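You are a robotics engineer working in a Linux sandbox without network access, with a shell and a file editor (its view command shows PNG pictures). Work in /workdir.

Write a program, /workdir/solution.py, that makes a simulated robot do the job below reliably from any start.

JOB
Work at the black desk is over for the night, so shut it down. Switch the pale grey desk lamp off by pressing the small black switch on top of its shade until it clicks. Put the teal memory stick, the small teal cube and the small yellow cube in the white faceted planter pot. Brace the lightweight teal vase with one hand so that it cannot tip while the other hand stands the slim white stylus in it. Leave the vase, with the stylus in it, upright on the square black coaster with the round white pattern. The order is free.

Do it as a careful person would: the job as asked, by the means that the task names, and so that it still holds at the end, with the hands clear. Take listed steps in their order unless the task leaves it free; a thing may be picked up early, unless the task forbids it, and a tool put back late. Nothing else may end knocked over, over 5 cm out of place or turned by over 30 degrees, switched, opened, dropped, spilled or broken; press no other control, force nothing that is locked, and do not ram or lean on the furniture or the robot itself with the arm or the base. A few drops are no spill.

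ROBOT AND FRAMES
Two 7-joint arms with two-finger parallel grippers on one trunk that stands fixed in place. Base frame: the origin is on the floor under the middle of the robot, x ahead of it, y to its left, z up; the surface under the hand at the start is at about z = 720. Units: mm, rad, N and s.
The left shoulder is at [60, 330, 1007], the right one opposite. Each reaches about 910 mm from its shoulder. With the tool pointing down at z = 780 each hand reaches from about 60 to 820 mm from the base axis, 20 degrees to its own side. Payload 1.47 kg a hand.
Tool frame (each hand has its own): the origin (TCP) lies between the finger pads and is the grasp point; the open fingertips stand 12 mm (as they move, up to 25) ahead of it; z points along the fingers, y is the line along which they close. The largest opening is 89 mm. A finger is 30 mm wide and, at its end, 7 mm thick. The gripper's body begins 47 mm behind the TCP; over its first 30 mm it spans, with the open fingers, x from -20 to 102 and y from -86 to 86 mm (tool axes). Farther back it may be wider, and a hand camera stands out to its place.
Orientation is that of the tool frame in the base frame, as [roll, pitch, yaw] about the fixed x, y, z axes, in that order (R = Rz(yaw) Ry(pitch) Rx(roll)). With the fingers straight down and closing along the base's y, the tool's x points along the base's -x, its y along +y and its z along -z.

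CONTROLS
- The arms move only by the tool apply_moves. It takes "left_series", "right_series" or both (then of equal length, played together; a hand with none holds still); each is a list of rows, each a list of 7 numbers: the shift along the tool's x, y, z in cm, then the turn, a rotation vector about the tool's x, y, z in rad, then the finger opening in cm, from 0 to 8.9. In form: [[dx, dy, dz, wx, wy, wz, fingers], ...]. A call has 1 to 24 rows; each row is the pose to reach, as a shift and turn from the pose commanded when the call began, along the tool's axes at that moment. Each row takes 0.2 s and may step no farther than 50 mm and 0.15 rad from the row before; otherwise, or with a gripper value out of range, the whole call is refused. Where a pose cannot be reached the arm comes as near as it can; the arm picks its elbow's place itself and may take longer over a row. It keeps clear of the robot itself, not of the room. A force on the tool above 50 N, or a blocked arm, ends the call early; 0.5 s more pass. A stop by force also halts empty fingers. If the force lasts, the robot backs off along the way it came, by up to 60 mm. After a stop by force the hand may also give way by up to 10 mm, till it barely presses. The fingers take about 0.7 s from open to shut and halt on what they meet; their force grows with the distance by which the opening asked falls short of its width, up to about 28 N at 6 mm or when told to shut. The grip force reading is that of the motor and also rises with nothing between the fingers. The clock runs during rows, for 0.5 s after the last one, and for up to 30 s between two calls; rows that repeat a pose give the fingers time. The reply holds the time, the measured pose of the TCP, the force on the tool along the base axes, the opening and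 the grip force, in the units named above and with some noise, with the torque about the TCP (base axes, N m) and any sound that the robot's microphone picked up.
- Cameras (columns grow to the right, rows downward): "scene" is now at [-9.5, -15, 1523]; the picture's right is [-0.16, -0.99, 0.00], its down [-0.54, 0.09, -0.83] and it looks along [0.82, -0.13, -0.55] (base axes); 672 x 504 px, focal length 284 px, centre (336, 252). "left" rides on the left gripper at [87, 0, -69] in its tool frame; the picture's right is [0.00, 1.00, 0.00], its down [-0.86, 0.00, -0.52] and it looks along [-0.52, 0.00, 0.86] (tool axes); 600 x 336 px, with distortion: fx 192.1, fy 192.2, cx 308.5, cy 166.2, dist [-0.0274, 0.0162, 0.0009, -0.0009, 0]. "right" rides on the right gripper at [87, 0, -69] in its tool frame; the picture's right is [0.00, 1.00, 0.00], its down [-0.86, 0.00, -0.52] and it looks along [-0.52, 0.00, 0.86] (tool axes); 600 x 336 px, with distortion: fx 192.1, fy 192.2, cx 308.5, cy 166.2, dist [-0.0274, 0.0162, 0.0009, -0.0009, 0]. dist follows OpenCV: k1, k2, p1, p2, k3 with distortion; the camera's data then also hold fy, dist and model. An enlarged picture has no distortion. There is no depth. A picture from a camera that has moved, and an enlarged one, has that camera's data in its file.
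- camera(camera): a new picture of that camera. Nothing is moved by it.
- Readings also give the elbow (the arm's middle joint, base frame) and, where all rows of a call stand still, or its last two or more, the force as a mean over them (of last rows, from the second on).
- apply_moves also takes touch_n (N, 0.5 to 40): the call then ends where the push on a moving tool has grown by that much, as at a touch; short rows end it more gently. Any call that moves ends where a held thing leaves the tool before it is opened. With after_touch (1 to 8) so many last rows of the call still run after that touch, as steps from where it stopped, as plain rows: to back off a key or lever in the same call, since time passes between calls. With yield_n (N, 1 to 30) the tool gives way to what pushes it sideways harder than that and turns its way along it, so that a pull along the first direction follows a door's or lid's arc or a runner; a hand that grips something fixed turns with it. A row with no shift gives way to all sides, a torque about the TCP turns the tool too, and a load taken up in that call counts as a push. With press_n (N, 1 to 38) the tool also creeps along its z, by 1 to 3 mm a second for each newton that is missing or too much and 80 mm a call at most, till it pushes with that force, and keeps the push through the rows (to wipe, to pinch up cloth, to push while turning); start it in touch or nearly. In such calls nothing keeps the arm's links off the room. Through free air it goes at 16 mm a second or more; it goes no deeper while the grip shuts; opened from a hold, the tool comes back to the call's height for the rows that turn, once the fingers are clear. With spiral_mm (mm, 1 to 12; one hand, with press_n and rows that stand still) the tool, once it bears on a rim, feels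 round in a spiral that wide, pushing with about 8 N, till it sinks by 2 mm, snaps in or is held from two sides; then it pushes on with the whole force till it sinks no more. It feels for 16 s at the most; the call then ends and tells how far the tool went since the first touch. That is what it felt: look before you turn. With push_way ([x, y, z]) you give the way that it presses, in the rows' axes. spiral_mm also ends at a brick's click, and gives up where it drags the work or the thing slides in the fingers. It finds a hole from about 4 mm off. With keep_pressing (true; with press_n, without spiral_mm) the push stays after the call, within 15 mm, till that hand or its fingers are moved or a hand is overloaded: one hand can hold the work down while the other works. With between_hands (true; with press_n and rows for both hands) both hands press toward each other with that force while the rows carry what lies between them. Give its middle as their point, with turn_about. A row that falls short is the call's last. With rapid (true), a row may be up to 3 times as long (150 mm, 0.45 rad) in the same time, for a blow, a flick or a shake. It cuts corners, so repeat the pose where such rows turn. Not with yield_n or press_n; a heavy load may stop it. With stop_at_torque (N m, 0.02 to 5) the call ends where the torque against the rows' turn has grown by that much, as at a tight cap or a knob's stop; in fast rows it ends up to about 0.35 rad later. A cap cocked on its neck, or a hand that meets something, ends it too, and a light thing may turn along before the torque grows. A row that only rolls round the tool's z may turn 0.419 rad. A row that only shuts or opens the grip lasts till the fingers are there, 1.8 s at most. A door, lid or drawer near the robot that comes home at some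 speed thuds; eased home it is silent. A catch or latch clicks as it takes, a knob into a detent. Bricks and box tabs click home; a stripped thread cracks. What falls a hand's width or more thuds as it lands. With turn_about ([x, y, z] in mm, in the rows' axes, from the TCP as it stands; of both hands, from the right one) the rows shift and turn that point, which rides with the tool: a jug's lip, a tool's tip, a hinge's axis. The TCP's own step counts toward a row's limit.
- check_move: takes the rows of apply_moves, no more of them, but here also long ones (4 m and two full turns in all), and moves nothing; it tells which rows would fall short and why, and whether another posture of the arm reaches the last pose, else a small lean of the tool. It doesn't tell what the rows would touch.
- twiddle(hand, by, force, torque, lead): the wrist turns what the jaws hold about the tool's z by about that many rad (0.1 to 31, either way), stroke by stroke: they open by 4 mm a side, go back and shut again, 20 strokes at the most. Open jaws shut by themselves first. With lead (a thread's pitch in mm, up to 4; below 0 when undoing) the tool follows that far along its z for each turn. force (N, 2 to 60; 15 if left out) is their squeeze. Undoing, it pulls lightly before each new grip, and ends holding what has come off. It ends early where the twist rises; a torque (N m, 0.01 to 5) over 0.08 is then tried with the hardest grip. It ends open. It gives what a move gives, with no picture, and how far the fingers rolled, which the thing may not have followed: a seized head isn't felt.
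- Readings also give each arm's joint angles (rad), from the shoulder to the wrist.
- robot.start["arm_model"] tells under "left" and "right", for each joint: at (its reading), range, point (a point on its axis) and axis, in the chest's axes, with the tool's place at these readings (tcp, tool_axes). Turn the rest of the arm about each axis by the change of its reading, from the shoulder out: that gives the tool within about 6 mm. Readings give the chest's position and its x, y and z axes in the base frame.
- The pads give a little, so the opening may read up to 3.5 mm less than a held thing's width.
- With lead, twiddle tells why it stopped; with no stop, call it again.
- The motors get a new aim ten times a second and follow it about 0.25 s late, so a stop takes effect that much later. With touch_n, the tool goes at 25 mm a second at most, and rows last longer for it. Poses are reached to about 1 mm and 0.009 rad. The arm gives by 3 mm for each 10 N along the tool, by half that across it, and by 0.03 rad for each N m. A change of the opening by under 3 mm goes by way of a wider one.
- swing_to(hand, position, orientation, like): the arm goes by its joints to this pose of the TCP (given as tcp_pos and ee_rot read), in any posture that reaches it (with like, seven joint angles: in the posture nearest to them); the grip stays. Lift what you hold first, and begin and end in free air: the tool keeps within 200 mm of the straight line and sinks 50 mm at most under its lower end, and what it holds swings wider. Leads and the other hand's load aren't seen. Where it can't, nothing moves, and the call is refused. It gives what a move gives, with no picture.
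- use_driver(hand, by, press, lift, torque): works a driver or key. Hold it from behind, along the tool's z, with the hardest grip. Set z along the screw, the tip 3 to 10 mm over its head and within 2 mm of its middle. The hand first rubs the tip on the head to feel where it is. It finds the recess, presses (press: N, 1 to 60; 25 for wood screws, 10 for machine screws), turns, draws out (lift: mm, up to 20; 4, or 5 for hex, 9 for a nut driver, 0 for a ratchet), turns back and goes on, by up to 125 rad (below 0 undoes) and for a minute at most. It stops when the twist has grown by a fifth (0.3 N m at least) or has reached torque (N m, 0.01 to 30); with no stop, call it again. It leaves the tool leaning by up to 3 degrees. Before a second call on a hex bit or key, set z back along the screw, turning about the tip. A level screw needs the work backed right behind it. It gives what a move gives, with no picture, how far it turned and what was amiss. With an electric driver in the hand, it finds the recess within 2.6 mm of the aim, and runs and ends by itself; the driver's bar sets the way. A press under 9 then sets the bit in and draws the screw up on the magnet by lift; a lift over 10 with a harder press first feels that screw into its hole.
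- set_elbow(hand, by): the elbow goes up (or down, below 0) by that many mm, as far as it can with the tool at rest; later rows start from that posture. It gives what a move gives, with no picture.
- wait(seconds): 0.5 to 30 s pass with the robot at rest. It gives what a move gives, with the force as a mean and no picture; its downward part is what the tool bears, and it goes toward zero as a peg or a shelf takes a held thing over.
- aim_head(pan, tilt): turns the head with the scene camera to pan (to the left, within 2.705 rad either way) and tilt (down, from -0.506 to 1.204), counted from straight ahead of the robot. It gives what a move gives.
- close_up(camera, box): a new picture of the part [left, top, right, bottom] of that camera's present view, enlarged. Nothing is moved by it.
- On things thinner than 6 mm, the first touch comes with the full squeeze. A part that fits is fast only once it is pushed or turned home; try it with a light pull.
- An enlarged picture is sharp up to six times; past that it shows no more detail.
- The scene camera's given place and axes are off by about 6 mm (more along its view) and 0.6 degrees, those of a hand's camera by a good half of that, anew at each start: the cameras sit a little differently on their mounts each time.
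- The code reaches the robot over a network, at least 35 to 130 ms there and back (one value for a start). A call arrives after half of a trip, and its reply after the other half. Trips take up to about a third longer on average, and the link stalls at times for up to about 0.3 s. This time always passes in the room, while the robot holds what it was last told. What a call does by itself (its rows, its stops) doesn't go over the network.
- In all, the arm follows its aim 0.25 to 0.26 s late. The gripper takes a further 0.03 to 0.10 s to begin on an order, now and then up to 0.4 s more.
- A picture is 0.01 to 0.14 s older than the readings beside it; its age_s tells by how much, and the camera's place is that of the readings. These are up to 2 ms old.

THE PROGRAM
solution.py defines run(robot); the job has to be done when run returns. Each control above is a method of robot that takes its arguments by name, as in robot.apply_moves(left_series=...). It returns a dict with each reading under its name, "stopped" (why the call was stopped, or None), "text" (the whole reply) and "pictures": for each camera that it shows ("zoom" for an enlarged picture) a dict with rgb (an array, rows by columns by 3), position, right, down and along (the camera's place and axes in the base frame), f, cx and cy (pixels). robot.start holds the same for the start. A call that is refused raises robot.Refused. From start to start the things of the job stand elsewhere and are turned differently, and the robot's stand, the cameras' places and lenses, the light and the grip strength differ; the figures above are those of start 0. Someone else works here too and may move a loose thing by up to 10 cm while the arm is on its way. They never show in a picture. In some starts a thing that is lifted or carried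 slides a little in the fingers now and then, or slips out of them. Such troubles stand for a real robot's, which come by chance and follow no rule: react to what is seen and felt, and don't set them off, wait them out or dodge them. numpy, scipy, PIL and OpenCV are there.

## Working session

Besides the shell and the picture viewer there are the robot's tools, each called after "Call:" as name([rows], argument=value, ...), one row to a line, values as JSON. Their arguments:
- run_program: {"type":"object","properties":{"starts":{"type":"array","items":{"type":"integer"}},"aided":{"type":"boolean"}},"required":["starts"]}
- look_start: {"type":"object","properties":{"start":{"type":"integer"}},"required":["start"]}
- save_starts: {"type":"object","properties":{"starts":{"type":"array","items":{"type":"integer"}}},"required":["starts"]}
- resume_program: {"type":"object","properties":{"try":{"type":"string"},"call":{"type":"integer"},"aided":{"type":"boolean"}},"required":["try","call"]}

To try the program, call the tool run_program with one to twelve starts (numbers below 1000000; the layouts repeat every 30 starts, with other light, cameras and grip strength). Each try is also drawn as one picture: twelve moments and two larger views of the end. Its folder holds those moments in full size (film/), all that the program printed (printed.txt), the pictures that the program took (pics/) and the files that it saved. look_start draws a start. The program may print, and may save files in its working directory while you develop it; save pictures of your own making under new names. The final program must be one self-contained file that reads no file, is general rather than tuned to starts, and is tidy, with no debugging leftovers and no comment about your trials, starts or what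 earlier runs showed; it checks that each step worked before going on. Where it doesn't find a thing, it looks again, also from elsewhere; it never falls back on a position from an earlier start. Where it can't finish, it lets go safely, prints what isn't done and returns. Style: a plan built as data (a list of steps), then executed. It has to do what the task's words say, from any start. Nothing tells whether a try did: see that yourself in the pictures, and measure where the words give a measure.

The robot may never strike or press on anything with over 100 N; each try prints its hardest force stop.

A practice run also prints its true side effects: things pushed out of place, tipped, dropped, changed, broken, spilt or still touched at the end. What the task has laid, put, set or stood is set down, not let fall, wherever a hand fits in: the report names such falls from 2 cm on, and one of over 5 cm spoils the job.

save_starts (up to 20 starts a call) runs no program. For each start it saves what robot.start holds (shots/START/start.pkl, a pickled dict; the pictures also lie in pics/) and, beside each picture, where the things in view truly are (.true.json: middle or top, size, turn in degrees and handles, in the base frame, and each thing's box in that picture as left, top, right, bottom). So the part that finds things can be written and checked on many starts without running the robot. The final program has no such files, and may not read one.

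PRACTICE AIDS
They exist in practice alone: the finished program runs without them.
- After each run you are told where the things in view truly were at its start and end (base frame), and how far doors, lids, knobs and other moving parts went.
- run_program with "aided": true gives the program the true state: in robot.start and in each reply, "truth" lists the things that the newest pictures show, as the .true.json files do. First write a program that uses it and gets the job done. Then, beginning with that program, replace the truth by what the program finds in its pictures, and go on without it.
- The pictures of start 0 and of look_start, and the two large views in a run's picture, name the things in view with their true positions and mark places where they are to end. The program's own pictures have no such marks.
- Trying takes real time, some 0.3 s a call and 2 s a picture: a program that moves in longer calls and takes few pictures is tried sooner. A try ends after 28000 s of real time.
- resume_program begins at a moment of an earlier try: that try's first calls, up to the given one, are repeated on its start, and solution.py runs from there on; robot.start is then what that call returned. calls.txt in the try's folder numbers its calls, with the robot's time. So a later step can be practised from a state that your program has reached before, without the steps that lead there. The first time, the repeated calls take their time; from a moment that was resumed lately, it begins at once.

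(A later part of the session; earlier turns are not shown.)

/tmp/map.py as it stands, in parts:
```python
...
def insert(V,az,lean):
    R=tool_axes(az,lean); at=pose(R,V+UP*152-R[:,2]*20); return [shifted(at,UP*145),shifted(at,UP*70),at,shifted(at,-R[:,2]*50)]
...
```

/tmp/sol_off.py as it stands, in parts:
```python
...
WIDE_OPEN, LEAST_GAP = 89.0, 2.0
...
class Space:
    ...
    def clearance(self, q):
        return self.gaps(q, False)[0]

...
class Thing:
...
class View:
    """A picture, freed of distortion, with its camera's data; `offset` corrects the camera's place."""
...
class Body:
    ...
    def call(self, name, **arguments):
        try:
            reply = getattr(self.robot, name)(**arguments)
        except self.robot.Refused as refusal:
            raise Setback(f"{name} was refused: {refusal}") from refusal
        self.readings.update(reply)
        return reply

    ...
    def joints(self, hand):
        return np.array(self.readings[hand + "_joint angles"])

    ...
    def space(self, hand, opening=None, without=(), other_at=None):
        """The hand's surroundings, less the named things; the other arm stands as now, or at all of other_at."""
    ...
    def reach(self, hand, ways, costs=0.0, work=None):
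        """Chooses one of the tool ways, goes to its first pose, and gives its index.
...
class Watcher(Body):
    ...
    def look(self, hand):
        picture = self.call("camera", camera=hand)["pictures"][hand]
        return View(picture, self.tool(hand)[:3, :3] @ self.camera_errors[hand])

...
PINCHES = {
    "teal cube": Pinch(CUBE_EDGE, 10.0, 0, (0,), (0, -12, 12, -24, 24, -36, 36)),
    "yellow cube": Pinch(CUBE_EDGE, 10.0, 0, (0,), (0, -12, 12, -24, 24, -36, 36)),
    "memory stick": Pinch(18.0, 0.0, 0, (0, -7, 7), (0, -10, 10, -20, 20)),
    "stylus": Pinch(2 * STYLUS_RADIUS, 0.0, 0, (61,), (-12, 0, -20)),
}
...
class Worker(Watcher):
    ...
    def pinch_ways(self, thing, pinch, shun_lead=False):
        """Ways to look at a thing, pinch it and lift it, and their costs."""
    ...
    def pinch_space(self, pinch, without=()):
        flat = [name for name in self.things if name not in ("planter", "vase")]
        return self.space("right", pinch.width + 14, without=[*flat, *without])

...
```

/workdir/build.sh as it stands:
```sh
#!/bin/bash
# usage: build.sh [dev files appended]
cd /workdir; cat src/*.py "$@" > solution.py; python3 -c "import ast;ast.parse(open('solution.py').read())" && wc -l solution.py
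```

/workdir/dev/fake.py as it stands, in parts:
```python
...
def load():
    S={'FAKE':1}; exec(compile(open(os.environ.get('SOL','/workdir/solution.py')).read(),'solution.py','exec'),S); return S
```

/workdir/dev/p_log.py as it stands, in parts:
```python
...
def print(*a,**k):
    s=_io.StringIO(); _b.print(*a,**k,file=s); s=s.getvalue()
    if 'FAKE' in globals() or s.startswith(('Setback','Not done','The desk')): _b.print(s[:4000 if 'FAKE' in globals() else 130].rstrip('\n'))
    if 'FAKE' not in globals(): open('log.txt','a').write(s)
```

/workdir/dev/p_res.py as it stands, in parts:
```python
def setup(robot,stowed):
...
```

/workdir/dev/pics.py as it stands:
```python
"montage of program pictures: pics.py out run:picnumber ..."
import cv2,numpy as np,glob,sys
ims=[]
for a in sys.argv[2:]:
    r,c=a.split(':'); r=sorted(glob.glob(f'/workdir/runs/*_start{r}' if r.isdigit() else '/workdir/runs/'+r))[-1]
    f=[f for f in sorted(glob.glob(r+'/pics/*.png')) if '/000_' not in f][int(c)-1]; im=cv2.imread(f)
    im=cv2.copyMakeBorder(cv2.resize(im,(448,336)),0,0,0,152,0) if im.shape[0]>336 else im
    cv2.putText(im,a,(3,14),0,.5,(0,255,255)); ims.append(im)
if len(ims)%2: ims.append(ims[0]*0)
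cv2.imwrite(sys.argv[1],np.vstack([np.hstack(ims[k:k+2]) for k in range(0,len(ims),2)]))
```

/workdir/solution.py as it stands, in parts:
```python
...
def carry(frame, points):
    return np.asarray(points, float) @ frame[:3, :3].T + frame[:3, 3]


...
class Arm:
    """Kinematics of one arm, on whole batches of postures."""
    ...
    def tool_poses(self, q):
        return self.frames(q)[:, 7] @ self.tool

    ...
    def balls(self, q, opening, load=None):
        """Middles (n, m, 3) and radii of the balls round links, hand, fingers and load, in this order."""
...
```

View /workdir/runs/026_start196/film.png

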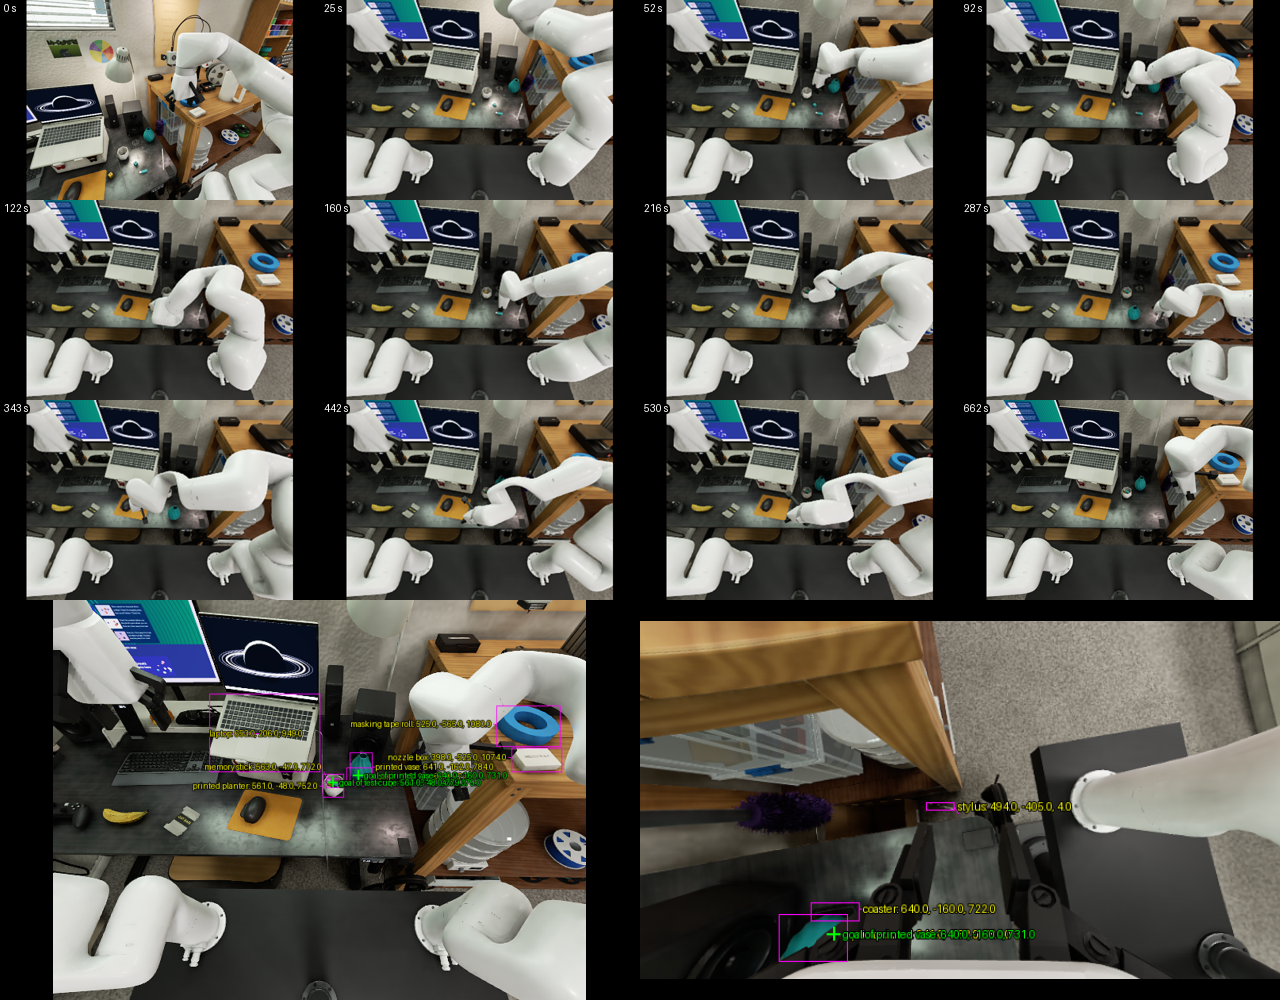

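```bash
cd /workdir && grep -E "^\s+\[(10[3-8])\]" runs/026_start196/log.txt | cut -c1-330; cat src/25_route.py; python3 dev/pics.py /tmp/a.png 196:24 196:26 196:25 196:27
```

```text
  [103] t=294.6 (0+2s) apply r1 [359.0, -265.1, 753.7] F=[-0.08, 0.01, -0.06] w=13.9 q=[1.3, -0.1, -1.2, 2.9, -1.0, 0.2, -1.6]  
  [104] t=296.1 (0+5s) apply r4 [359.9, -263.6, 747.9] F=[0.1, 0.8, 0.7] w=13.9 q=[1.3, 0.0, -1.2, 2.9, -0.9, 0.1, -1.7] stopped in row 4 (right hand): the force on the tool passed its limit at 50 N (the readings are from after the ['stops so far: 1, the hardest at 50 N']
  [105] t=296.9 (0+4s) apply r1 [359.8, -263.9, 748.8] F=[-0.5, 0.9, 0.2] w=13.9 q=[1.3, 0.0, -1.2, 2.9, -0.9, 0.1, -1.7]  ['stops so far: 1, the hardest at 50 N']
  [106] t=297.8 (0+4s) apply r1 [361.0, -264.0, 748.6] F=[-0.11, 0.26, -0.08] w=8.4 q=[1.3, 0.0, -1.2, 2.9, -0.9, 0.1, -1.7]  ['stops so far: 1, the hardest at 50 N']
  [107] t=299.1 (0+5s) apply r4 [358.3, -264.8, 783.5] F=[-0.5, -0.6, 0.1] w=8.4 q=[1.2, -0.4, -1.1, 2.9, -1.1, 0.5, -1.6]  ['stops so far: 1, the hardest at 50 N']
  [108] t=303.8 (5+12s) apply r18 [460.8, -275.0, 882.4] F=[0.5, -1.5, 0.4] w=0.0 q=[1.2, 0.4, -1.1, 2.0, 0.1, 1.3, -2.2] stopped in row 8 (right hand): the held thing left the tool; the commanded pose is now the measured one ['heard: thud, thud', 'stops so far: 1, the hardest at 50 N']


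# ---------------------------------------------------------------- finding a way

# A leg leads from one posture to another along a string of tool poses, or by a swing of the elbow (no poses).
Leg = namedtuple("Leg", "begin poses posture")
Route = namedtuple("Route", "cost posture legs index", defaults=[None])
NO_ROUTE = Route(math.inf, None, ())
ONLY_SHIFTS = pose(np.eye(3), np.ones(3)) - np.eye(4)
SHARES = np.linspace(0, 1, 41)[:, None]


class Router:
    """Searches for a route through the space `free` to the start of one of the ways, to be followed in `work`."""

    def __init__(self, free, work, ways, costs, options):
        self.arm, self.free, self.work, self.ways, self.costs = free.arm, free, work, ways, costs
        self.goals = np.array([option.postures[0] for option in options])
        self.goal_costs = np.array([option.cost for option in options])
        self.goal_index = np.array([option.index for option in options])

    def search(self, now):
        """Tries the direct route first, then grows a tree of detours. Gives the best route found."""
        stages = [Route(0.0, now, ())]
        ideal, best = self.hopes(stages).min(), self.finish(stages, 60)
        for slack in (2.5, 4.5, 8.0, math.inf, math.inf, math.inf):
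            if best.cost < ideal + slack:
                break
            stages += self.swivels(stages) + self.branches(stages, 160)
            best = min(best, self.finish(stages, 360), key=cost_of)
        return best

    def hopes(self, stages):
        """What each stage (rows) would cost in all if it led straight on to each goal (columns)."""
        postures = np.array([stage.posture for stage in stages])
        so_far = np.array([stage.cost for stage in stages])
        return 0.6 * so_far[:, None] + effort(postures[:, None], self.goals) + self.goal_costs

    def draw(self, stages, count, spread):
        """Promising pairs of a stage and a goal, drawn by lot."""
        hopes = self.hopes(stages)
        odds = np.exp((hopes.min() - hopes) / spread).ravel()
        chosen, goals = np.divmod(RANDOM.choice(odds.size, count, p=odds / odds.sum()), len(self.goals))
        return [stages[k] for k in chosen], goals

    def sweep(self, begin, end):
        """The tool's poses while the joints go evenly from each posture to its partner."""
        lines = begin[:, None] + SHARES * (end - begin)[:, None]
        return self.arm.tool_poses(lines.reshape(-1, 7)).reshape(len(begin), -1, 4, 4)

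    def travel(self, begin, poses):
        """The cost of following each string of poses (infinite if it is not free), the last posture and its room."""
        gap, strain, postures = self.free.rate(begin, poses[:, ::2], on_desk=False)
        arrival, places = postures[:, -1], poses[:, :, :3, 3]
        room = self.free.clearance(arrival)
        ends = np.minimum(self.free.clearance(begin), room)
        cost = (effort(arrival, begin) + 3 * np.maximum(1 - gap / np.clip(ends, 5, 40), 0) ** 2 + 0.5 * strain
                + np.linalg.norm(np.diff(places, axis=1), axis=2).sum(1) / 1500)
        if self.free.load is not None:
            off_desk = self.free.desk.distance(places * (1, 1, 0) + UP * (DESK_Z - 60))
            cost += np.maximum(off_desk + 40, 0).mean(1) / 25 + (places[..., 2].max(1) - places[:, [0, -1], 2].max(1)) / 100
        cost[(gap < np.minimum(ends - 2, 12)) | (gap <= -10)] = np.inf
        return cost, arrival, room

    def finish(self, stages, count):
        """The best of so many last legs: as the joints would go, or straight, or bowed."""
        chosen, goals = self.draw(stages, count, 0.8)
        begin, index = np.array([stage.posture for stage in chosen]), self.goal_index[goals]
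        poses = self.sweep(begin, self.goals[goals])
        poses[:, -1] = self.ways[index, 0]
        places = poses[:, :, :3, 3]
        straight = places[:, :1] + SHARES * (places[:, -1:] - places[:, :1])
        bows = np.zeros((count, 1, 3))
        bows[1::3] = UP * RANDOM.uniform(10, 120, (len(bows[1::3]), 1, 1))
        bows[30:] += RANDOM.normal(0, 70, bows[30:].shape) * RANDOM.random((count - 30, 1, 1))
        places[0::3], places[1::3] = straight[0::3], straight[1::3]
        places += bows * (4 * SHARES * (1 - SHARES)) ** 0.7
        cost, arrival, room = self.travel(begin, poses)
        gap, strain, _ = self.work.rate(arrival, self.ways[index])
        gap = np.minimum(gap, room)
        cost += [stage.cost for stage in chosen] + self.costs[index] + np.where(gap < LEAST_GAP, np.inf, tightness(gap, strain))
        best = NO_ROUTE
        for k in np.argsort(cost)[:6]:
            if cost[k] + 0.3 < best.cost:
                legs = chosen[k].legs + (Leg(begin[k], poses[k, 1:], arrival[k]),)
                best = min(best, Route(cost[k] + self.doubt(legs), arrival[k], legs, index[k]), key=cost_of)
        return best

    def doubt(self, legs):
        """What legs cost more where the elbow's course hangs on trifles; infinite if it may then meet something."""
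        begin, poses, arrival = map(np.array, zip(*[leg for leg in legs if leg.poses is not None] * 6))
        nudged, _ = self.arm.solve(begin + RANDOM.normal(0, 0.04, begin.shape), self.arm.tool_poses(begin), 4)
        gap, _, postures = self.free.rate(nudged, poses + RANDOM.normal(0, 2, (len(poses), 1, 4, 4)) * ONLY_SHIFTS, False)
        least = np.minimum(np.minimum(self.free.clearance(nudged), self.free.clearance(arrival)), 12) - 10
        return math.inf if (gap < least).any() else 3 * max(np.abs(postures[:, -1] - arrival).max() - 0.15, 0)

    def branches(self, stages, count):
        """New stages in free air: some of the joints go part of the way to a goal, and all stray a little."""
        chosen, goals = self.draw(stages, count, 1.5)
        begin = np.array([stage.posture for stage in chosen])
        shares = np.clip(RANDOM.uniform(-0.5, 1.5, (count, 3)), 0, 1)[:, [0, 0, 0, 0, 1, 1, 2]]
        end = begin + shares * (self.goals[goals] - begin) + RANDOM.normal(0, 0.3, begin.shape)
        poses = self.sweep(begin, np.clip(end, self.arm.low + 0.2, self.arm.high - 0.2))
        cost, arrival, room = self.travel(begin, poses)
        return [Route(stage.cost + cost[k] + 0.3, arrival[k], stage.legs + (Leg(begin[k], poses[k, 1:], arrival[k]),))
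                for k, stage in enumerate(chosen) if np.isfinite(cost[k]) and room[k] > 20]

    def swivels(self, stages):
        """New stages that the elbow can swing to, in short swings and well clear of everything."""
        found = []
        for stage in {id(stage): stage for stage in self.draw(stages, 8, 1.0)[0]}.values():
            for side in (-1, 1):
                way, legs = self.arm.swivels(stage.posture, side), stage.legs
                gaps = np.minimum.accumulate(self.free.clearance(way))
                for posture in way[:max(0, np.count_nonzero(gaps >= np.clip(gaps[0] - 1, 12, 25)) - 1)][5::5]:
                    legs += (Leg(None, None, posture),)
                    found.append(Route(stage.cost + 0.6 + 0.25 * (len(legs) - len(stage.legs)), posture, legs))
        return found
```

View /tmp/a.png

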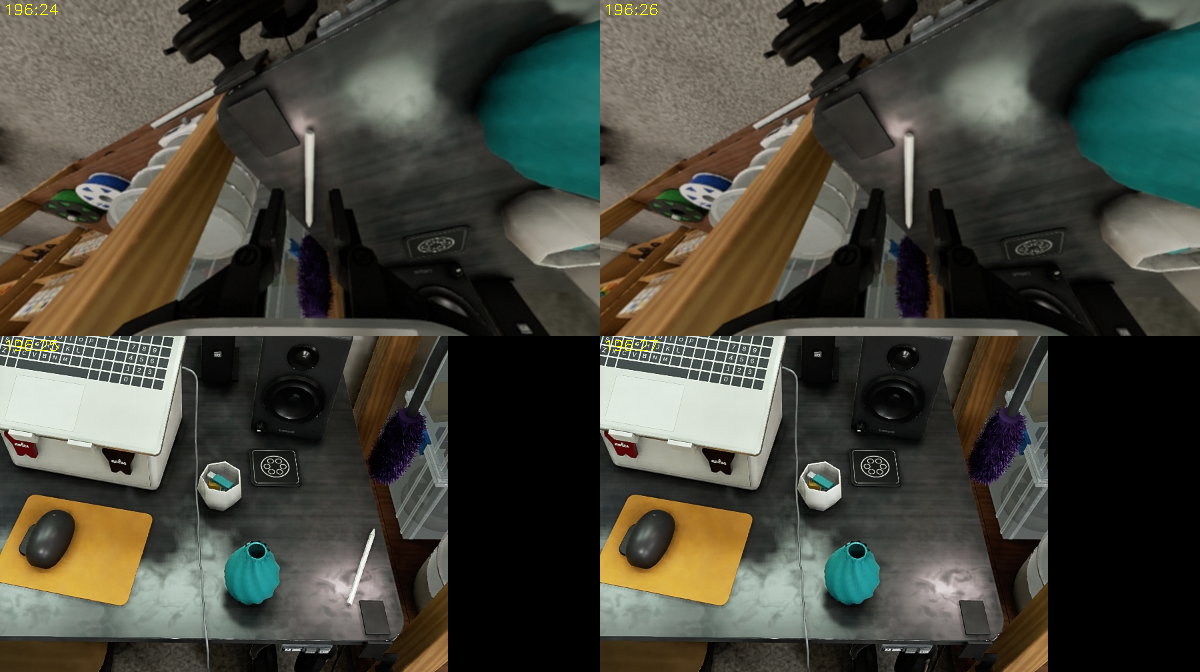

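```bash
cd /workdir && grep -n -B9 -A3 "row 1 steps" runs/026_start187/log.txt | cut -c1-300 | head -30; echo; grep -n -B8 -A32 "stylus is not to be seen where" runs/026_start185/log.txt | sed 's/q=\[[^]]*\]//' | cut -c1-380; cat dev/p_cmp.py | head -40; cat dev/util.py | head -40
```

```text
113-  [72] t=201.5 (6+7s) apply r4 [455.6, -28.9, 761.8] F=[-0.2, -0.5, -0.1] w=26.8 q=[0.8, 0.4, -0.1, 2.1, 0.1, 0.6, 2.1]  
114-  [73] t=203.8 (0+6s) apply r8 [455.2, -28.0, 745.0] F=[0.2, 0.1, 1.8] w=27.1 q=[0.8, 0.5, -0.1, 2.1, 0.1, 0.5, 2.1] stopped in row 8 (right hand): the force on the tool changed by as much as was asked; the commanded pose now l 
115-  [74] t=204.7 (0+3s) apply r1 [455.2, -28.2, 746.3] F=[-0.5, 0.4, -0.2] w=26.9 q=[0.8, 0.5, -0.1, 2.1, 0.1, 0.5, 2.1]  
116-  [75] t=205.7 (0+4s) apply r1 [455.2, -28.2, 746.2] F=[-0.37, -0.06, 0.09] w=9.0 q=[0.8, 0.5, -0.1, 2.1, 0.1, 0.5, 2.1]  
117-  [76] t=209.3 (0+17s) apply r15 [449.9, -58.3, 876.3] F=[-0.2, -0.3, -1.0] w=9.0 q=[1.1, 0.6, -0.3, 1.6, -0.4, 1.5, 2.4]  
118-  [77] t=214.3 (6+14s) apply r10 [408.0, -230.8, 1011.9] F=[-1.3, -0.1, -1.1] w=9.0 q=[0.9, 0.9, -0.5, 1.3, -0.3, 2.5, 2.4]  
119-== brace_vase 
120-  [78] t=215.6 (0+3s) apply l1 [327.0, 330.2, 1229.6] F=[0.04, 0.06, -0.01] w=40.0 q=[1.5, -0.9, -0.6, 1.7, -0.5, 2.2, -2.3]  
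121-  [79] t=222.0 (2+18s) apply l24 [329.4, 105.7, 1114.6] F=[0.3, 0.7, 1.2] w=40.0 q=[1.1, -0.2, 0.3, 2.2, -1.1, 1.9, 0.4]  ['left hand out of reach, approached as far as the arm can: row 21 (row 21: the arm would meet the oth']
122:   ! apply_moves was refused: row 1 steps farther than a row can; nothing moved
123:Setback: apply_moves was refused: row 1 steps farther than a row can; nothing moved.
124-== recover
125-== put_aside
126-  [80] t=222.9 (1+2s) apply r1 [408.1, -231.1, 1015.6] F=[1.6, -0.2, -0.7] w=9.0 q=[0.9, 0.9, -0.5, 1.3, -0.4, 2.5, 2.4]  

123-  [81] t=227.1 (0+4s) apply r3 [438.8, -106.9, 805.1] F=[0.4, -1.3, -0.9] w=82.6   
124-  [82] t=229.8 (0+9s) apply r12 [439.0, -104.2, 787.1] F=[-0.1, 0.8, -0.4] w=82.6  stopped in row 11 (right hand): the force on the tool changed by as much as was asked; the commanded pose now  
125-  [83] t=230.8 (0+3s) apply r1 [437.6, -105.2, 787.0] F=[-0.03, 0.19, 0.34] w=88.8   
126-  [84] t=233.4 (0+5s) apply r10 [406.5, -49.8, 839.0] F=[0.2, 0.4, 0.9] w=88.8   
127-== pick stylus  
128-  [85] t=238.9 (3+13s) apply r16 [582.8, -210.4, 820.0] F=[0.1, 0.4, -0.1] w=26.9   
129-  [86] camera right pic 24
130-       seek vase 0.51       seek planter 0.80       seek stylus 0.21    >> glance stylus NOT SEEN lead y [4.0, 7.0, 10.0, 8.0, 9.0, 6.0, 2.0]
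131:Setback: the stylus is not to be seen where it was.
132-== recover
133-  [87] t=242.6 (5+6s) apply r1 [582.7, -210.4, 820.1] F=[0.17, 0.15, 0.4] w=35.0   
134-  [88] t=243.8 (0+3s) apply r3 [588.4, -210.0, 861.9] F=[-0.4, 0.0, -0.1] w=35.0   
135-== park left
136-== park right
137-  [89] t=248.4 (2+8s) apply r12 [332.2, -331.6, 1232.5] F=[0.3, -1.0, -0.2] w=35.0   
138-  [90] close_up scene pic 25
139-       seek vase 0.97       seek planter 0.97       seek coaster 0.97       seek stylus 0.33       seek yellow cube 0.36       seek teal cube 0.31       seek memory stick 0.43    >> survey vase [478.0, -183.0] 0; planter [556.0, -98.0] 27; coaster [640.0, -210.0] -0 stowed ['memory stick', 'teal cube', 'yellow cube'] lead y [4.0, 9.0, 11.0, 8.0, 8.0, 6.0, 2.0]
140-== stand_stylus
141-  [91] t=261.6 (15+22s) apply r13 [610.4, -156.8, 926.5] F=[0.4, 0.2, 0.4] w=35.0   
142-  [92] camera right pic 26
143-       seek stylus 0.51    >> scan vase [478.0, -183.0] 0; planter [556.0, -98.0] 27; coaster [640.0, -210.0] -0
144-  [93] t=268.3 (6+12s) apply r9 [457.4, -80.8, 921.3] F=[-0.7, 0.5, 0.1] w=35.0   
145-  [94] camera right pic 27
146-       seek stylus -0.06    >> scan vase [478.0, -183.0] 0; planter [556.0, -98.0] 27; coaster [640.0, -210.0] -0
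147-  [95] t=274.3 (3+11s) apply r6 [448.7, -313.5, 920.8] F=[0.7, -0.3, 0.4] w=35.0   
148-  [96] camera right pic 28
149-       seek stylus 0.74    >> scan vase [478.0, -183.0] 0; planter [556.0, -98.0] 27; coaster [640.0, -210.0] -0
150-  [97] t=279.9 (4+9s) apply r6 [551.7, -263.9, 921.0] F=[-0.5, 0.3, 0.2] w=35.0   
151-  [98] camera right pic 29
152-       seek stylus 0.43    >> scan vase [478.0, -183.0] 0; planter [556.0, -98.0] 27; coaster [640.0, -210.0] -0
153-  [99] t=286.2 (4+11s) apply r11 [321.0, 67.2, 921.6] F=[-0.4, 0.2, 0.4] w=35.0   
154-  [100] camera right pic 30
155-       seek stylus 0.33    >> scan vase [478.0, -183.0] 0; planter [556.0, -98.0] 27; coaster [640.0, -210.0] -0
156-Setback: not to be found: stylus.
157-== recover
158-== park left
159-== park right
160-  [101] t=293.6 (4+11s) apply r11 [331.8, -331.8, 1048.8] F=[-0.3, 0.6, -0.4] w=35.0   
161-  [102] close_up scene pic 31
162-       seek vase 0.97       seek planter 0.97       seek coaster 0.97       seek stylus 0.32       seek yellow cube 0.36       seek teal cube 0.31       seek memory stick 0.44    >> survey vase [478.0, -183.0] 0; planter [556.0, -98.0] 27; coaster [640.0, -210.0] -0 stowed ['memory stick', 'teal cube', 'yellow cube'] lead y [4.0, 9.0, 10.0, 8.0, 9.0, 6.0, 2.0]
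163-== stand_stylus

# ---- perception against truth (practice only)
_TN={'memory stick':'memory stick','planter':'printed planter','vase':'printed vase','stylus':'stylus','coaster':'coaster','teal cube':'test cube','yellow cube':'test cube'}
def _err(self,thing):
    c=[t for t in self.readings.get('truth',[]) if t['name']==_TN[thing.name]]
    s=f"{thing.name} {thing.foot[:2].round().tolist()} {math.degrees(thing.yaw):.0f}"
    if not c: return s
    t=min(c,key=lambda t:apart(t['centre'],thing.foot)); d=(thing.foot-t['centre'])[:2]
    return s+f" err {d.round(1).tolist()} {math.degrees(wrapped(thing.yaw-radians(t['yaw']),2*math.pi/KINDS[thing.name].sides)):.0f}"+(' BAD' if np.linalg.norm(d)>14 else '')
def _wrap(name,tell):
    f=getattr(Watcher,name)
    def w(self,*a,**k):
        r=f(self,*a,**k); print('    >>',name,tell(self,r,*a)); self.note(name,*[x if isinstance(x,str) else x.tolist() for x in a if isinstance(x,(str,np.ndarray))]); return r
    setattr(Watcher,name,w)
def _leadtxt(self): return 'lead y '+str((carry(np.linalg.inv(self.desk_frame),self.lead)[::8,1]-LEAD[::8,1]).round().tolist())
def _tr(self,*names): return [(t['name'],t['centre'],t.get('tilt')) for t in self.readings.get('truth',[]) if t['name'] in names]
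_wrap('find_desk',lambda s,r:(s.desk_frame[:3,3].round(1),round(math.degrees(math.atan2(s.desk_frame[1,0],s.desk_frame[0,0])),1)))
_wrap('align_desk',lambda s,r,p:(p.round(1),s.desk_frame[:3,3].round(1),s.camera_errors['scene'].round(1),[t for t in s.readings.get('truth',[]) if 'switch' in t['name']]))
_wrap('calibrate',lambda s,r,h:s.camera_errors[h].round(1))
_wrap('sight_switch',lambda s,r,v:len(r))
_wrap('lamp_glow',lambda s,r:round(float(r),3))
_wrap('align_head',lambda s,r,v:s.camera_errors['scene'].round(1))
_wrap('survey',lambda s,r,v:'; '.join(_err(s,t) for t in s.things.values())+f' stowed {sorted(s.stowed)} '+_leadtxt(s))
_wrap('scan',lambda s,r,*a:'; '.join(_err(s,t) for t in s.things.values()))
_wrap('glance',lambda s,r,h,n:(_err(s,r) if r else n+' NOT SEEN')+(' '+_leadtxt(s) if n not in BULKY else ''))
_wrap('seen_in_planter',lambda s,r,n:(r,_tr(s,_TN[n],'printed planter')))
_wrap('seek_covered_coaster',lambda s,r,v,l:'coaster' in s.things)
_wrap('seen_in_vase',lambda s,r,h:(r,_tr(s,'stylus','printed vase')))
_wrap('sight_stylus',lambda s,r,t,d:(r[0].round(1),'tip',t.round(1),r[1].round(1),'down',d.round(2),r[2].round(2),'middle',carry(s.tool('right'),r[1]-STYLUS_HALF*r[2]).round(1),_tr(s,'stylus','printed vase')))
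_seek0=Watcher.seek
def _seek(self,view,name,*a,**k):
    r=_seek0(self,view,name,*a,**k); print(f'       seek {name} {r[0]:.2f}',end=''); return r
Watcher.seek=_seek
import json,pickle,numpy as np,cv2
from PIL import Image
def loadpic(path):
    p=json.load(open(path[:-4]+'.json')); p['rgb']=np.array(Image.open(path).convert('RGB'))
    for k in ('position','right','down','along','dist'):
        if k in p: p[k]=np.array(p[k],float)
    return p
def proj(p,X):
    X=np.asarray(X,float)-p['position']
    z=X@p['along']; x=X@p['right']/z; y=X@p['down']/z
    if p.get('dist') is not None:
        k1,k2,p1,p2,k3=p['dist']; r2=x*x+y*y; g=1+k1*r2+k2*r2*r2
        x,y=x*g+2*p1*x*y+p2*(r2+2*x*x),y*g+p1*(r2+2*y*y)+2*p2*x*y
    return np.stack([p['cx']+p['f']*x,p['cy']+p.get('fy',p['f'])*y],-1)
def ray(p,u,v):
    x=(u-p['cx'])/p['f'];y=(v-p['cy'])/p.get('fy',p['f'])
    if p.get('dist') is not None:
        x,y=cv2.undistortPoints(np.array([[[x,y]]],float),np.eye(3),p['dist'])[0,0]
    d=p['along']+x*p['right']+y*p['down']; return d/np.linalg.norm(d)
def onz(p,u,v,z):
    d=ray(p,u,v); return p['position']+d*(z-p['position'][2])/d[2]
def stand(s):
    "room->base rotation and shift"
    s%=30
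    if s==14: return 0.,np.array([0,-200.,0])
    T=[t for c in ('scene','right','left') for t in json.load(open(f'/workdir/shots/{s}/pics/000_{c}.true.json'))['things'] if t['name']=='masking tape roll'][0]
    a=np.radians(T['yaw']+90)
    return a,np.array(T['centre'])-Rz(a)@[525,-615,1080]
def Rz(a): return np.array([[np.cos(a),-np.sin(a),0],[np.sin(a),np.cos(a),0],[0,0,1]])
def inroom(p,s):
    a,t=stand(s); R=Rz(a).T; q=dict(p); q['position']=R@(p['position']-t)
    for k in ('right','down','along'): q[k]=R@p[k]
    return q
def ortho(p,z,x0,x1,y0,y1,res=1.,grid=100):
    X,Y=np.meshgrid(np.arange(x1,x0,-res),np.arange(y1,y0,-res),indexing='ij')
    uv=proj(p,np.stack([X,Y,X*0+z],-1)).astype(np.float32)
    im=cv2.remap(p['rgb'],uv[...,0]-.5,uv[...,1]-.5,cv2.INTER_CUBIC)
    if grid:
        for x in range(int(np.ceil(x0/grid))*grid,x1,grid):
            r=int((x1-x)/res); cv2.line(im,(0,r),(im.shape[1],r),(255,255,0),1); cv2.putText(im,str(x),(2,r-2),0,.4,(255,255,0))
```

```bash
cd /workdir && sed -n '100,124p;163,215p' runs/026_start185/log.txt | sed 's/q=\[[^]]*\]//' | grep -v "^  \[.*F=.*w=[0-9.]* *$" | cut -c1-330; python3 dev/pics.py /tmp/a.png 185:24 185:25 185:28 185:31
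```

```text
  [65] t=179.6 (0+14s) apply r24 [565.2, -106.5, 793.4] F=[-0.1, -0.3, 1.6] w=18.1  stopped in row 17 (right hand): the force on the tool changed by as much as was asked; the commanded pose now  
  [68] camera right pic 21
    >> seen_in_planter (np.True_, [])
== park left
== park right
  [70] close_up scene pic 22
       seek vase 0.98       seek planter 0.97       seek coaster 0.98       seek stylus 1.00       seek yellow cube 0.35       seek teal cube 0.31       seek memory stick 0.43    >> survey vase [453.0, -282.0] 0; planter [555.0, -98.0] 27; coaster [640.0, -210.0] -0; stylus [500.0, -210.0] -0 stowed ['memory stick', 'teal cube',
== stand_stylus
== carry_vase [ 441. -109.  720.]
  [74] camera right pic 23
       seek planter 0.18       seek vase 0.96    >> glance vase [457.0, -282.0] 0
  [82] t=229.8 (0+9s) apply r12 [439.0, -104.2, 787.1] F=[-0.1, 0.8, -0.4] w=82.6  stopped in row 11 (right hand): the force on the tool changed by as much as was asked; the commanded pose now  
== stand_stylus
  [104] camera right pic 32
       seek stylus 0.48    >> scan vase [478.0, -183.0] 0; planter [556.0, -98.0] 27; coaster [640.0, -210.0] -0
  [106] camera right pic 33
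       seek stylus 0.22    >> scan vase [478.0, -183.0] 0; planter [556.0, -98.0] 27; coaster [640.0, -210.0] -0
  [108] camera right pic 34
       seek stylus 0.22    >> scan vase [478.0, -183.0] 0; planter [556.0, -98.0] 27; coaster [640.0, -210.0] -0
  [110] camera right pic 35
       seek stylus 0.89    >> scan vase [478.0, -183.0] 0; planter [556.0, -98.0] 27; coaster [640.0, -210.0] -0; stylus [502.0, -218.0] 5
== carry_vase [ 441. -144.  720.]
  [113] camera right pic 36
       seek planter 0.93       seek vase 0.95    >> glance vase [480.0, -183.0] 0
  [121] t=350.4 (0+7s) apply r12 [436.4, -141.7, 787.6] F=[0.2, -0.4, 0.6] w=82.3  stopped in row 12 (right hand): the force on the tool changed by as much as was asked; the commanded pose now  
== pick stylus  
  [125] camera right pic 37
       seek vase 0.24       seek planter 0.92       seek stylus 0.67    >> glance stylus [502.0, -218.0] 5 lead y [4.0, 9.0, 10.0, 8.0, 9.0, 6.0, 2.0]
  [127] t=366.5 (0+5s) apply r8 [561.2, -212.7, 745.1] F=[-0.8, 0.5, 0.3] w=26.6  stopped in row 8 (right hand): the force on the tool changed by as much as was asked; the commanded pose now l 
== brace_vase 
  [135] camera left pic 38
       seek planter 0.77       seek vase 0.97    >> glance vase [441.0, -145.0] 0
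== lower_stylus [-143.    0.   22.] [-1.  0. -0.]
  [138] camera left pic 39
    >> sight_stylus (array([ 440.3, -144. ,  840. ]), 'tip', array([-1.425e+02,  1.000e-01,  2.150e+01]), array([-1.445e+02,  1.000e-01,  1.920e+01]), 'down', array([-1.,  0., -0.]), array([-1.  ,  0.  , -0.02]), 'middle', array([ 439.5, -144.4,  948.5]), [])
  [142] t=400.5 (0+12s) apply r13 [430.9, -159.4, 866.8] F=[0.2, 0.3, 0.5] w=8.3  stopped in row 11 (right hand): the force on the tool changed by as much as was asked; the commanded pose now  
```

View /tmp/a.png

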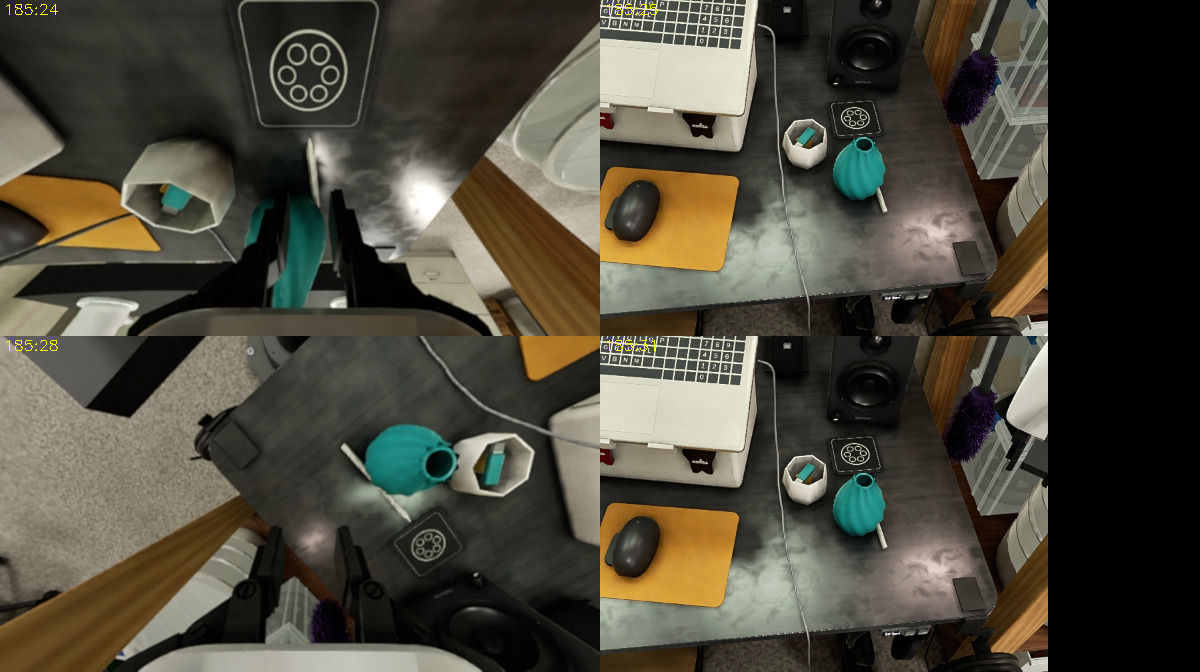

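```bash
cd /workdir && grep -E "^\s+\[(8[3-5])\]" runs/026_start185/log.txt | cut -c1-200; cat > dev/p7.py <<'EOF'

def run(robot):
    w=setup(robot,['teal cube','yellow cube','memory stick'])
    w.things['vase']=Thing('vase',(441,-109,720)); w.openings['right']=WIDE_OPEN
    w.head=View(robot.start['pictures']['scene'])
    def see(tag):
        r=w.call('camera',camera='scene')
        _b.print(tag,r['time'],r['right_tcp_pos'],round(float(w.space('right').clearance(w.joints('right')[None])[0]),1),[(t['name'],t['centre']) for t in r['truth'] if t['name'] in('printed vase','stylus')])
    see('start')
    _p=w.play
    def play(hand,poses,**k):
        for i in range(0,len(poses),3):
            r=_p(hand,poses[i:i+3],**k); see('play')
        return r
    w.play=play
    ways,costs=w.pinch_ways(w.things['stylus'],PINCHES['stylus'],True)
    w.openings['right']=27
    w.reach('right',ways,costs,w.pinch_space(PINCHES['stylus']))
    w.look('right'); see('end')
EOF
python3 dev/mkres.py 026_start185 && ./build.sh dev/p_log.py dev/p_res.py dev/p7.py
```

```text
  [83] t=230.8 (0+3s) apply r1 [437.6, -105.2, 787.0] F=[-0.03, 0.19, 0.34] w=88.8 q=[1.2, 0.7, -0.3, 2.0, -0.9, 1.3, 2.6]  
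  [84] t=233.4 (0+5s) apply r10 [406.5, -49.8, 839.0] F=[0.2, 0.4, 0.9] w=88.8 q=[1.3, 0.6, -0.2, 1.9, -0.8, 1.5, 2.5]  
  [85] t=238.9 (3+13s) apply r16 [582.8, -210.4, 820.0] F=[0.1, 0.4, -0.1] w=26.9 q=[0.2, 0.5, -0.0, 1.7, 0.1, 1.1, 0.2]  
2065 solution.py
```

Call:
resume_program(try="026_start185", call=84, aided=true)

```text
start 185: the program crashed; ended at 233 s after 2 calls; force stops 0; side effects: none; picture: runs/027_start185/film.png
truly, at the start (base frame, mm): memory stick middle [358.0, -89.0, 724.0], turned 39.0 degrees; printed planter middle [557.0, -100.0, 752.0], turned -37.0 degrees; test cube middle [307.0, -151.0, 731.0], turned 168.0 degrees; test cube middle [313.0, -211.0, 731.0], turned -51.0 degrees; printed vase middle [457.0, -283.0, 780.0], turned 31.0 degrees; stylus middle [502.0, -211.0, 724.0], turned -180.0 degrees; coaster middle [640.0, -210.0, 722.0], turned -90.0 degrees; nozzle box middle [398.0, -575.0, 1074.0], turned -86.0 degrees; masking tape roll middle [525.0, -615.0, 1080.0], turned -90.0 degrees
truly, at the end (base frame, mm): memory stick middle [554.0, -97.0, 772.0], turned 139.0 degrees; printed planter middle [557.0, -100.0, 752.0], turned -37.0 degrees; test cube middle [561.0, -97.0, 735.0], turned 80.0 degrees; test cube middle [558.0, -97.0, 757.0], turned 120.0 degrees; printed vase middle [441.0, -109.0, 780.0], turned 51.0 degrees; stylus middle [502.0, -211.0, 724.0], turned -180.0 degrees; coaster middle [640.0, -210.0, 722.0], turned -90.0 degrees; magnet clip middle [574.0, 83.0, 818.0], turned -102.0 degrees; mouse pad middle [450.0, 163.0, 721.0], turned -101.0 degrees; desk down button middle [276.0, -242.0, 688.0], slid to -0.0 (shut 0.0, open 2.0); mouse middle [462.0,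 211.0, 745.0], turned -104.0 degrees; laptop middle [653.0, 156.0, 949.0], turned -102.0 degrees; powered speaker volume dial middle [726.0, -186.0, 746.0], turned to 0.0 degrees (shut 0.0, open 210.0); laptop stand middle [673.0, 152.0, 869.0], turned -102.0 degrees; magnet clip middle [612.0, 262.0, 818.0], turned -102.0 degrees; audio lead middle [358.0, -105.0, 472.0]
truly, parts that move: desk lamp head turns from -25 (shut) to 30 (open) degrees: 28 at the start, 28 to 28.1 on the way, 28.1 at the end; filament printer print head slides from 0 (shut) to 200 (open) mm: 0.2 at the start, 0.2 to 0.2 on the way, 0.2 at the end; desk lamp arm turns from -40 (shut) to 10 (open) degrees: -25 at the start, -25.1 to -25 on the way, -25.1 at the end; powered speaker volume dial turns from 0 (shut) to 210 (open) degrees: 0 at the start, 0 to 0 on the way, 0 at the end; desk down button slides from 0 (shut) to 2 (open) mm: -0 at the start, -0 to -0 on the way, -0 at the end
Traceback (most recent call last):
  File "solution.py", line 2055, in run
    see('start')
    ~~~^^^^^^^^^
  File "solution.py", line 2054, in see
    _b.print(tag,r['time'],r['right_tcp_pos'],round(float(w.space('right').clearance(w.joints('right')[None])[0]),1),[(t['name'],t['centre']) for t in r['truth'] if t['name'] in('printed vase','stylus')])
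                 ~^^^^^^^^
KeyError: 'time'
```

```bash
cd /workdir && sed -i "s/r\['time'\],r\['right_tcp_pos'\]/w.readings['time'],w.readings['right_tcp_pos']/" dev/p7.py && ./build.sh dev/p_log.py dev/p_res.py dev/p7.py
```

```text
2065 solution.py
```

Call:
resume_program(try="026_start185", call=84, aided=true)

```text
start 185: the program ran to its end; ended at 244 s after 16 calls; force stops 0; side effects: none; picture: runs/028_start185/film.png
truly, at the start (base frame, mm): memory stick middle [358.0, -89.0, 724.0], turned 39.0 degrees; printed planter middle [557.0, -100.0, 752.0], turned -37.0 degrees; test cube middle [307.0, -151.0, 731.0], turned 168.0 degrees; test cube middle [313.0, -211.0, 731.0], turned -51.0 degrees; printed vase middle [457.0, -283.0, 780.0], turned 31.0 degrees; stylus middle [502.0, -211.0, 724.0], turned -180.0 degrees; coaster middle [640.0, -210.0, 722.0], turned -90.0 degrees; nozzle box middle [398.0, -575.0, 1074.0], turned -86.0 degrees; masking tape roll middle [525.0, -615.0, 1080.0], turned -90.0 degrees
truly, at the end (base frame, mm): memory stick middle [554.0, -97.0, 772.0], turned 139.0 degrees; printed planter middle [557.0, -100.0, 752.0], turned -37.0 degrees; test cube middle [558.0, -97.0, 757.0], turned 120.0 degrees; printed vase middle [441.0, -109.0, 780.0], turned 51.0 degrees; stylus middle [502.0, -211.0, 724.0], turned -180.0 degrees; coaster middle [640.0, -210.0, 722.0], turned -90.0 degrees; powered speaker volume dial middle [726.0, -186.0, 746.0], turned to 0.0 degrees (shut 0.0, open 210.0); powered speaker middle [808.0, -257.0, 846.0], turned -102.0 degrees; magnet clip middle [574.0, 83.0, 818.0], turned -102.0 degrees; duster middle [710.0, -468.0, 813.0], turned -90.0 degrees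; laptop stand middle [673.0, 152.0, 869.0], turned -102.0 degrees; game console middle [960.0, -102.0, 859.0], turned -94.0 degrees; laptop middle [653.0, 156.0, 949.0], turned -102.0 degrees; mouse pad middle [450.0, 163.0, 721.0], turned -101.0 degrees; headphones middle [346.0, -250.0, 513.0], turned -90.0 degrees; audio lead middle [358.0, -105.0, 472.0]
truly, parts that move: powered speaker volume dial turns from 0 (shut) to 210 (open) degrees: 0 at the start, 0 to 0 on the way, 0 at the end; laptop lid turns from 0 (shut) to 130 (open) degrees: 113 at the start, 113 to 113 on the way, 113 at the end
start 233.2 [406.6, -49.9, 839.7] 42.2 [('printed vase', [441.0, -109.0, 780.0]), ('stylus', [502.0, -211.0, 724.0])]
play 235.8 [434.4, -75.3, 912.6] 23.7 [('printed vase', [441.0, -109.0, 780.0]), ('stylus', [502.0, -211.0, 724.0])]
play 237.0 [465.6, -104.1, 941.8] 38.3 [('printed vase', [441.0, -109.0, 780.0]), ('stylus', [502.0, -211.0, 724.0])]
play 238.3 [498.7, -132.3, 946.6] 52.7 [('printed vase', [441.0, -109.0, 780.0]), ('stylus', [502.0, -211.0, 724.0])]
play 239.6 [534.8, -166.7, 925.2] 65.7 [('printed vase', [441.0, -109.0, 780.0]), ('stylus', [502.0, -211.0, 724.0])]
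play 241.6 [572.4, -199.6, 858.9] 17.2 [('printed vase', [441.0, -109.0, 780.0]), ('stylus', [502.0, -211.0, 724.0])]
play 243.2 [582.9, -211.2, 821.4] 5.4 [('printed vase', [441.0, -109.0, 780.0]), ('stylus', [502.0, -211.0, 724.0])]
end 243.2 [582.9, -211.2, 821.4] 5.4 [('printed vase', [441.0, -109.0, 780.0]), ('stylus', [502.0, -211.0, 724.0])]
```

```bash
cd /workdir && ./build.sh && cp solution.py /tmp/sol.py && grep -h "out of reach\|would meet" runs/*/log.txt | grep -o "\['.*" | cut -c1-130 | sort | uniq -c | sort -rn | head; grep -l "out of reach" runs/*/log.txt; python3 - <<'EOF'
import sys,pickle,json,numpy as np
sys.path.insert(0,'/tmp'); sys.path.insert(0,'dev')
from sol import *
s=pickle.load(open('shots/7/start.pkl','rb'))
L,R=Arm('left',s),Arm('right',s)
ql=np.array([[1.1,-0.2,0.3,2.2,-1.1,1.9,0.4]]); qr=np.array([[0.9,0.9,-0.5,1.3,-0.3,2.5,2.4]])
a,ar=L.balls(ql,40); b,br=R.balls(qr,9)
d=np.linalg.norm(a[0][:,None]-b[0][None],axis=2)-ar[:,None]-br[None]
i,j=np.unravel_index(d.argmin(),d.shape); print(d.min(),i,j,len(L.link_of),a[0][i],b[0][j],L.tool_poses(ql)[0][:3,3],R.tool_poses(qr)[0][:3,3])
s=pickle.load(open('shots/16/start.pkl','rb')); R=Arm('right',s)
for q in ([1.2,-0.4,-1.1,2.9,-1.1,0.5,-1.6],[1.2,0.4,-1.1,2.0,0.1,1.3,-2.2]):
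    T=R.tool_poses(np.array([q]))[0]; print(T.round(2)); print('tip',carry(T,(-140,0,21-30)).round(), 'or',carry(T,(-140,0,21+30)).round())
from util import *
import glob
fs=[f for f in sorted(glob.glob('runs/026_start196/pics/*.png')) if '/000_' not in f]
st=[json.loads(x) for x in open('runs/026_start196/state.jsonl')]
print(np.array(st[-1]['desk'])[:3,3]); print([l for l in open('runs/026_start196/log.txt') if 'calibrate' in l])
im=Image.open(fs[23]).crop((200,70,330,180)).resize((910,770),Image.BICUBIC); im.save('/tmp/a.png')
EOF
```

```text
1983 solution.py
      1 ['right hand out of reach, approached as far as the arm can: row 2 (row 2: the arm would meet the robo']
      1 ['left hand out of reach, approached as far as the arm can: row 21 (row 21: the arm would meet the oth']
runs/026_start187/log.txt
runs/026_start195/log.txt
-27.54364013671875 46 20 33 [ 326.14758   -29.123987 1148.7637  ] [ 358.26138  -66.21957 1154.9728 ] [ 328.56734711   91.3652023  1140.19047582] [ 392.9831085  -204.28264182  986.36125491]
[[-8.9000e-01  4.2000e-01  1.8000e-01  3.4725e+02]
 [ 4.2000e-01  9.1000e-01 -7.0000e-02 -2.5745e+02]
 [-1.9000e-01  1.0000e-02 -9.8000e-01  7.8397e+02]
 [ 0.0000e+00  0.0000e+00  0.0000e+00  1.0000e+00]]
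tip [ 470. -315.  820.] or [ 481. -319.  761.]
[[-6.2000e-01  7.3000e-01 -3.0000e-01  4.7759e+02]
 [ 7.9000e-01  5.5000e-01 -2.8000e-01 -2.9323e+02]
 [-3.0000e-02 -4.1000e-01 -9.1000e-01  8.9199e+02]
 [ 0.0000e+00  0.0000e+00  0.0000e+00  1.0000e+00]]
tip [ 567. -401.  905.] or [ 548. -418.  850.]
[ 2.80384344e+02 -3.44286600e+02 -1.13686838e-13]
['    >> calibrate [ 2.9  1.  -4.9]\n', '    >> calibrate [ 1.8  1.8 -1.2]\n']
```

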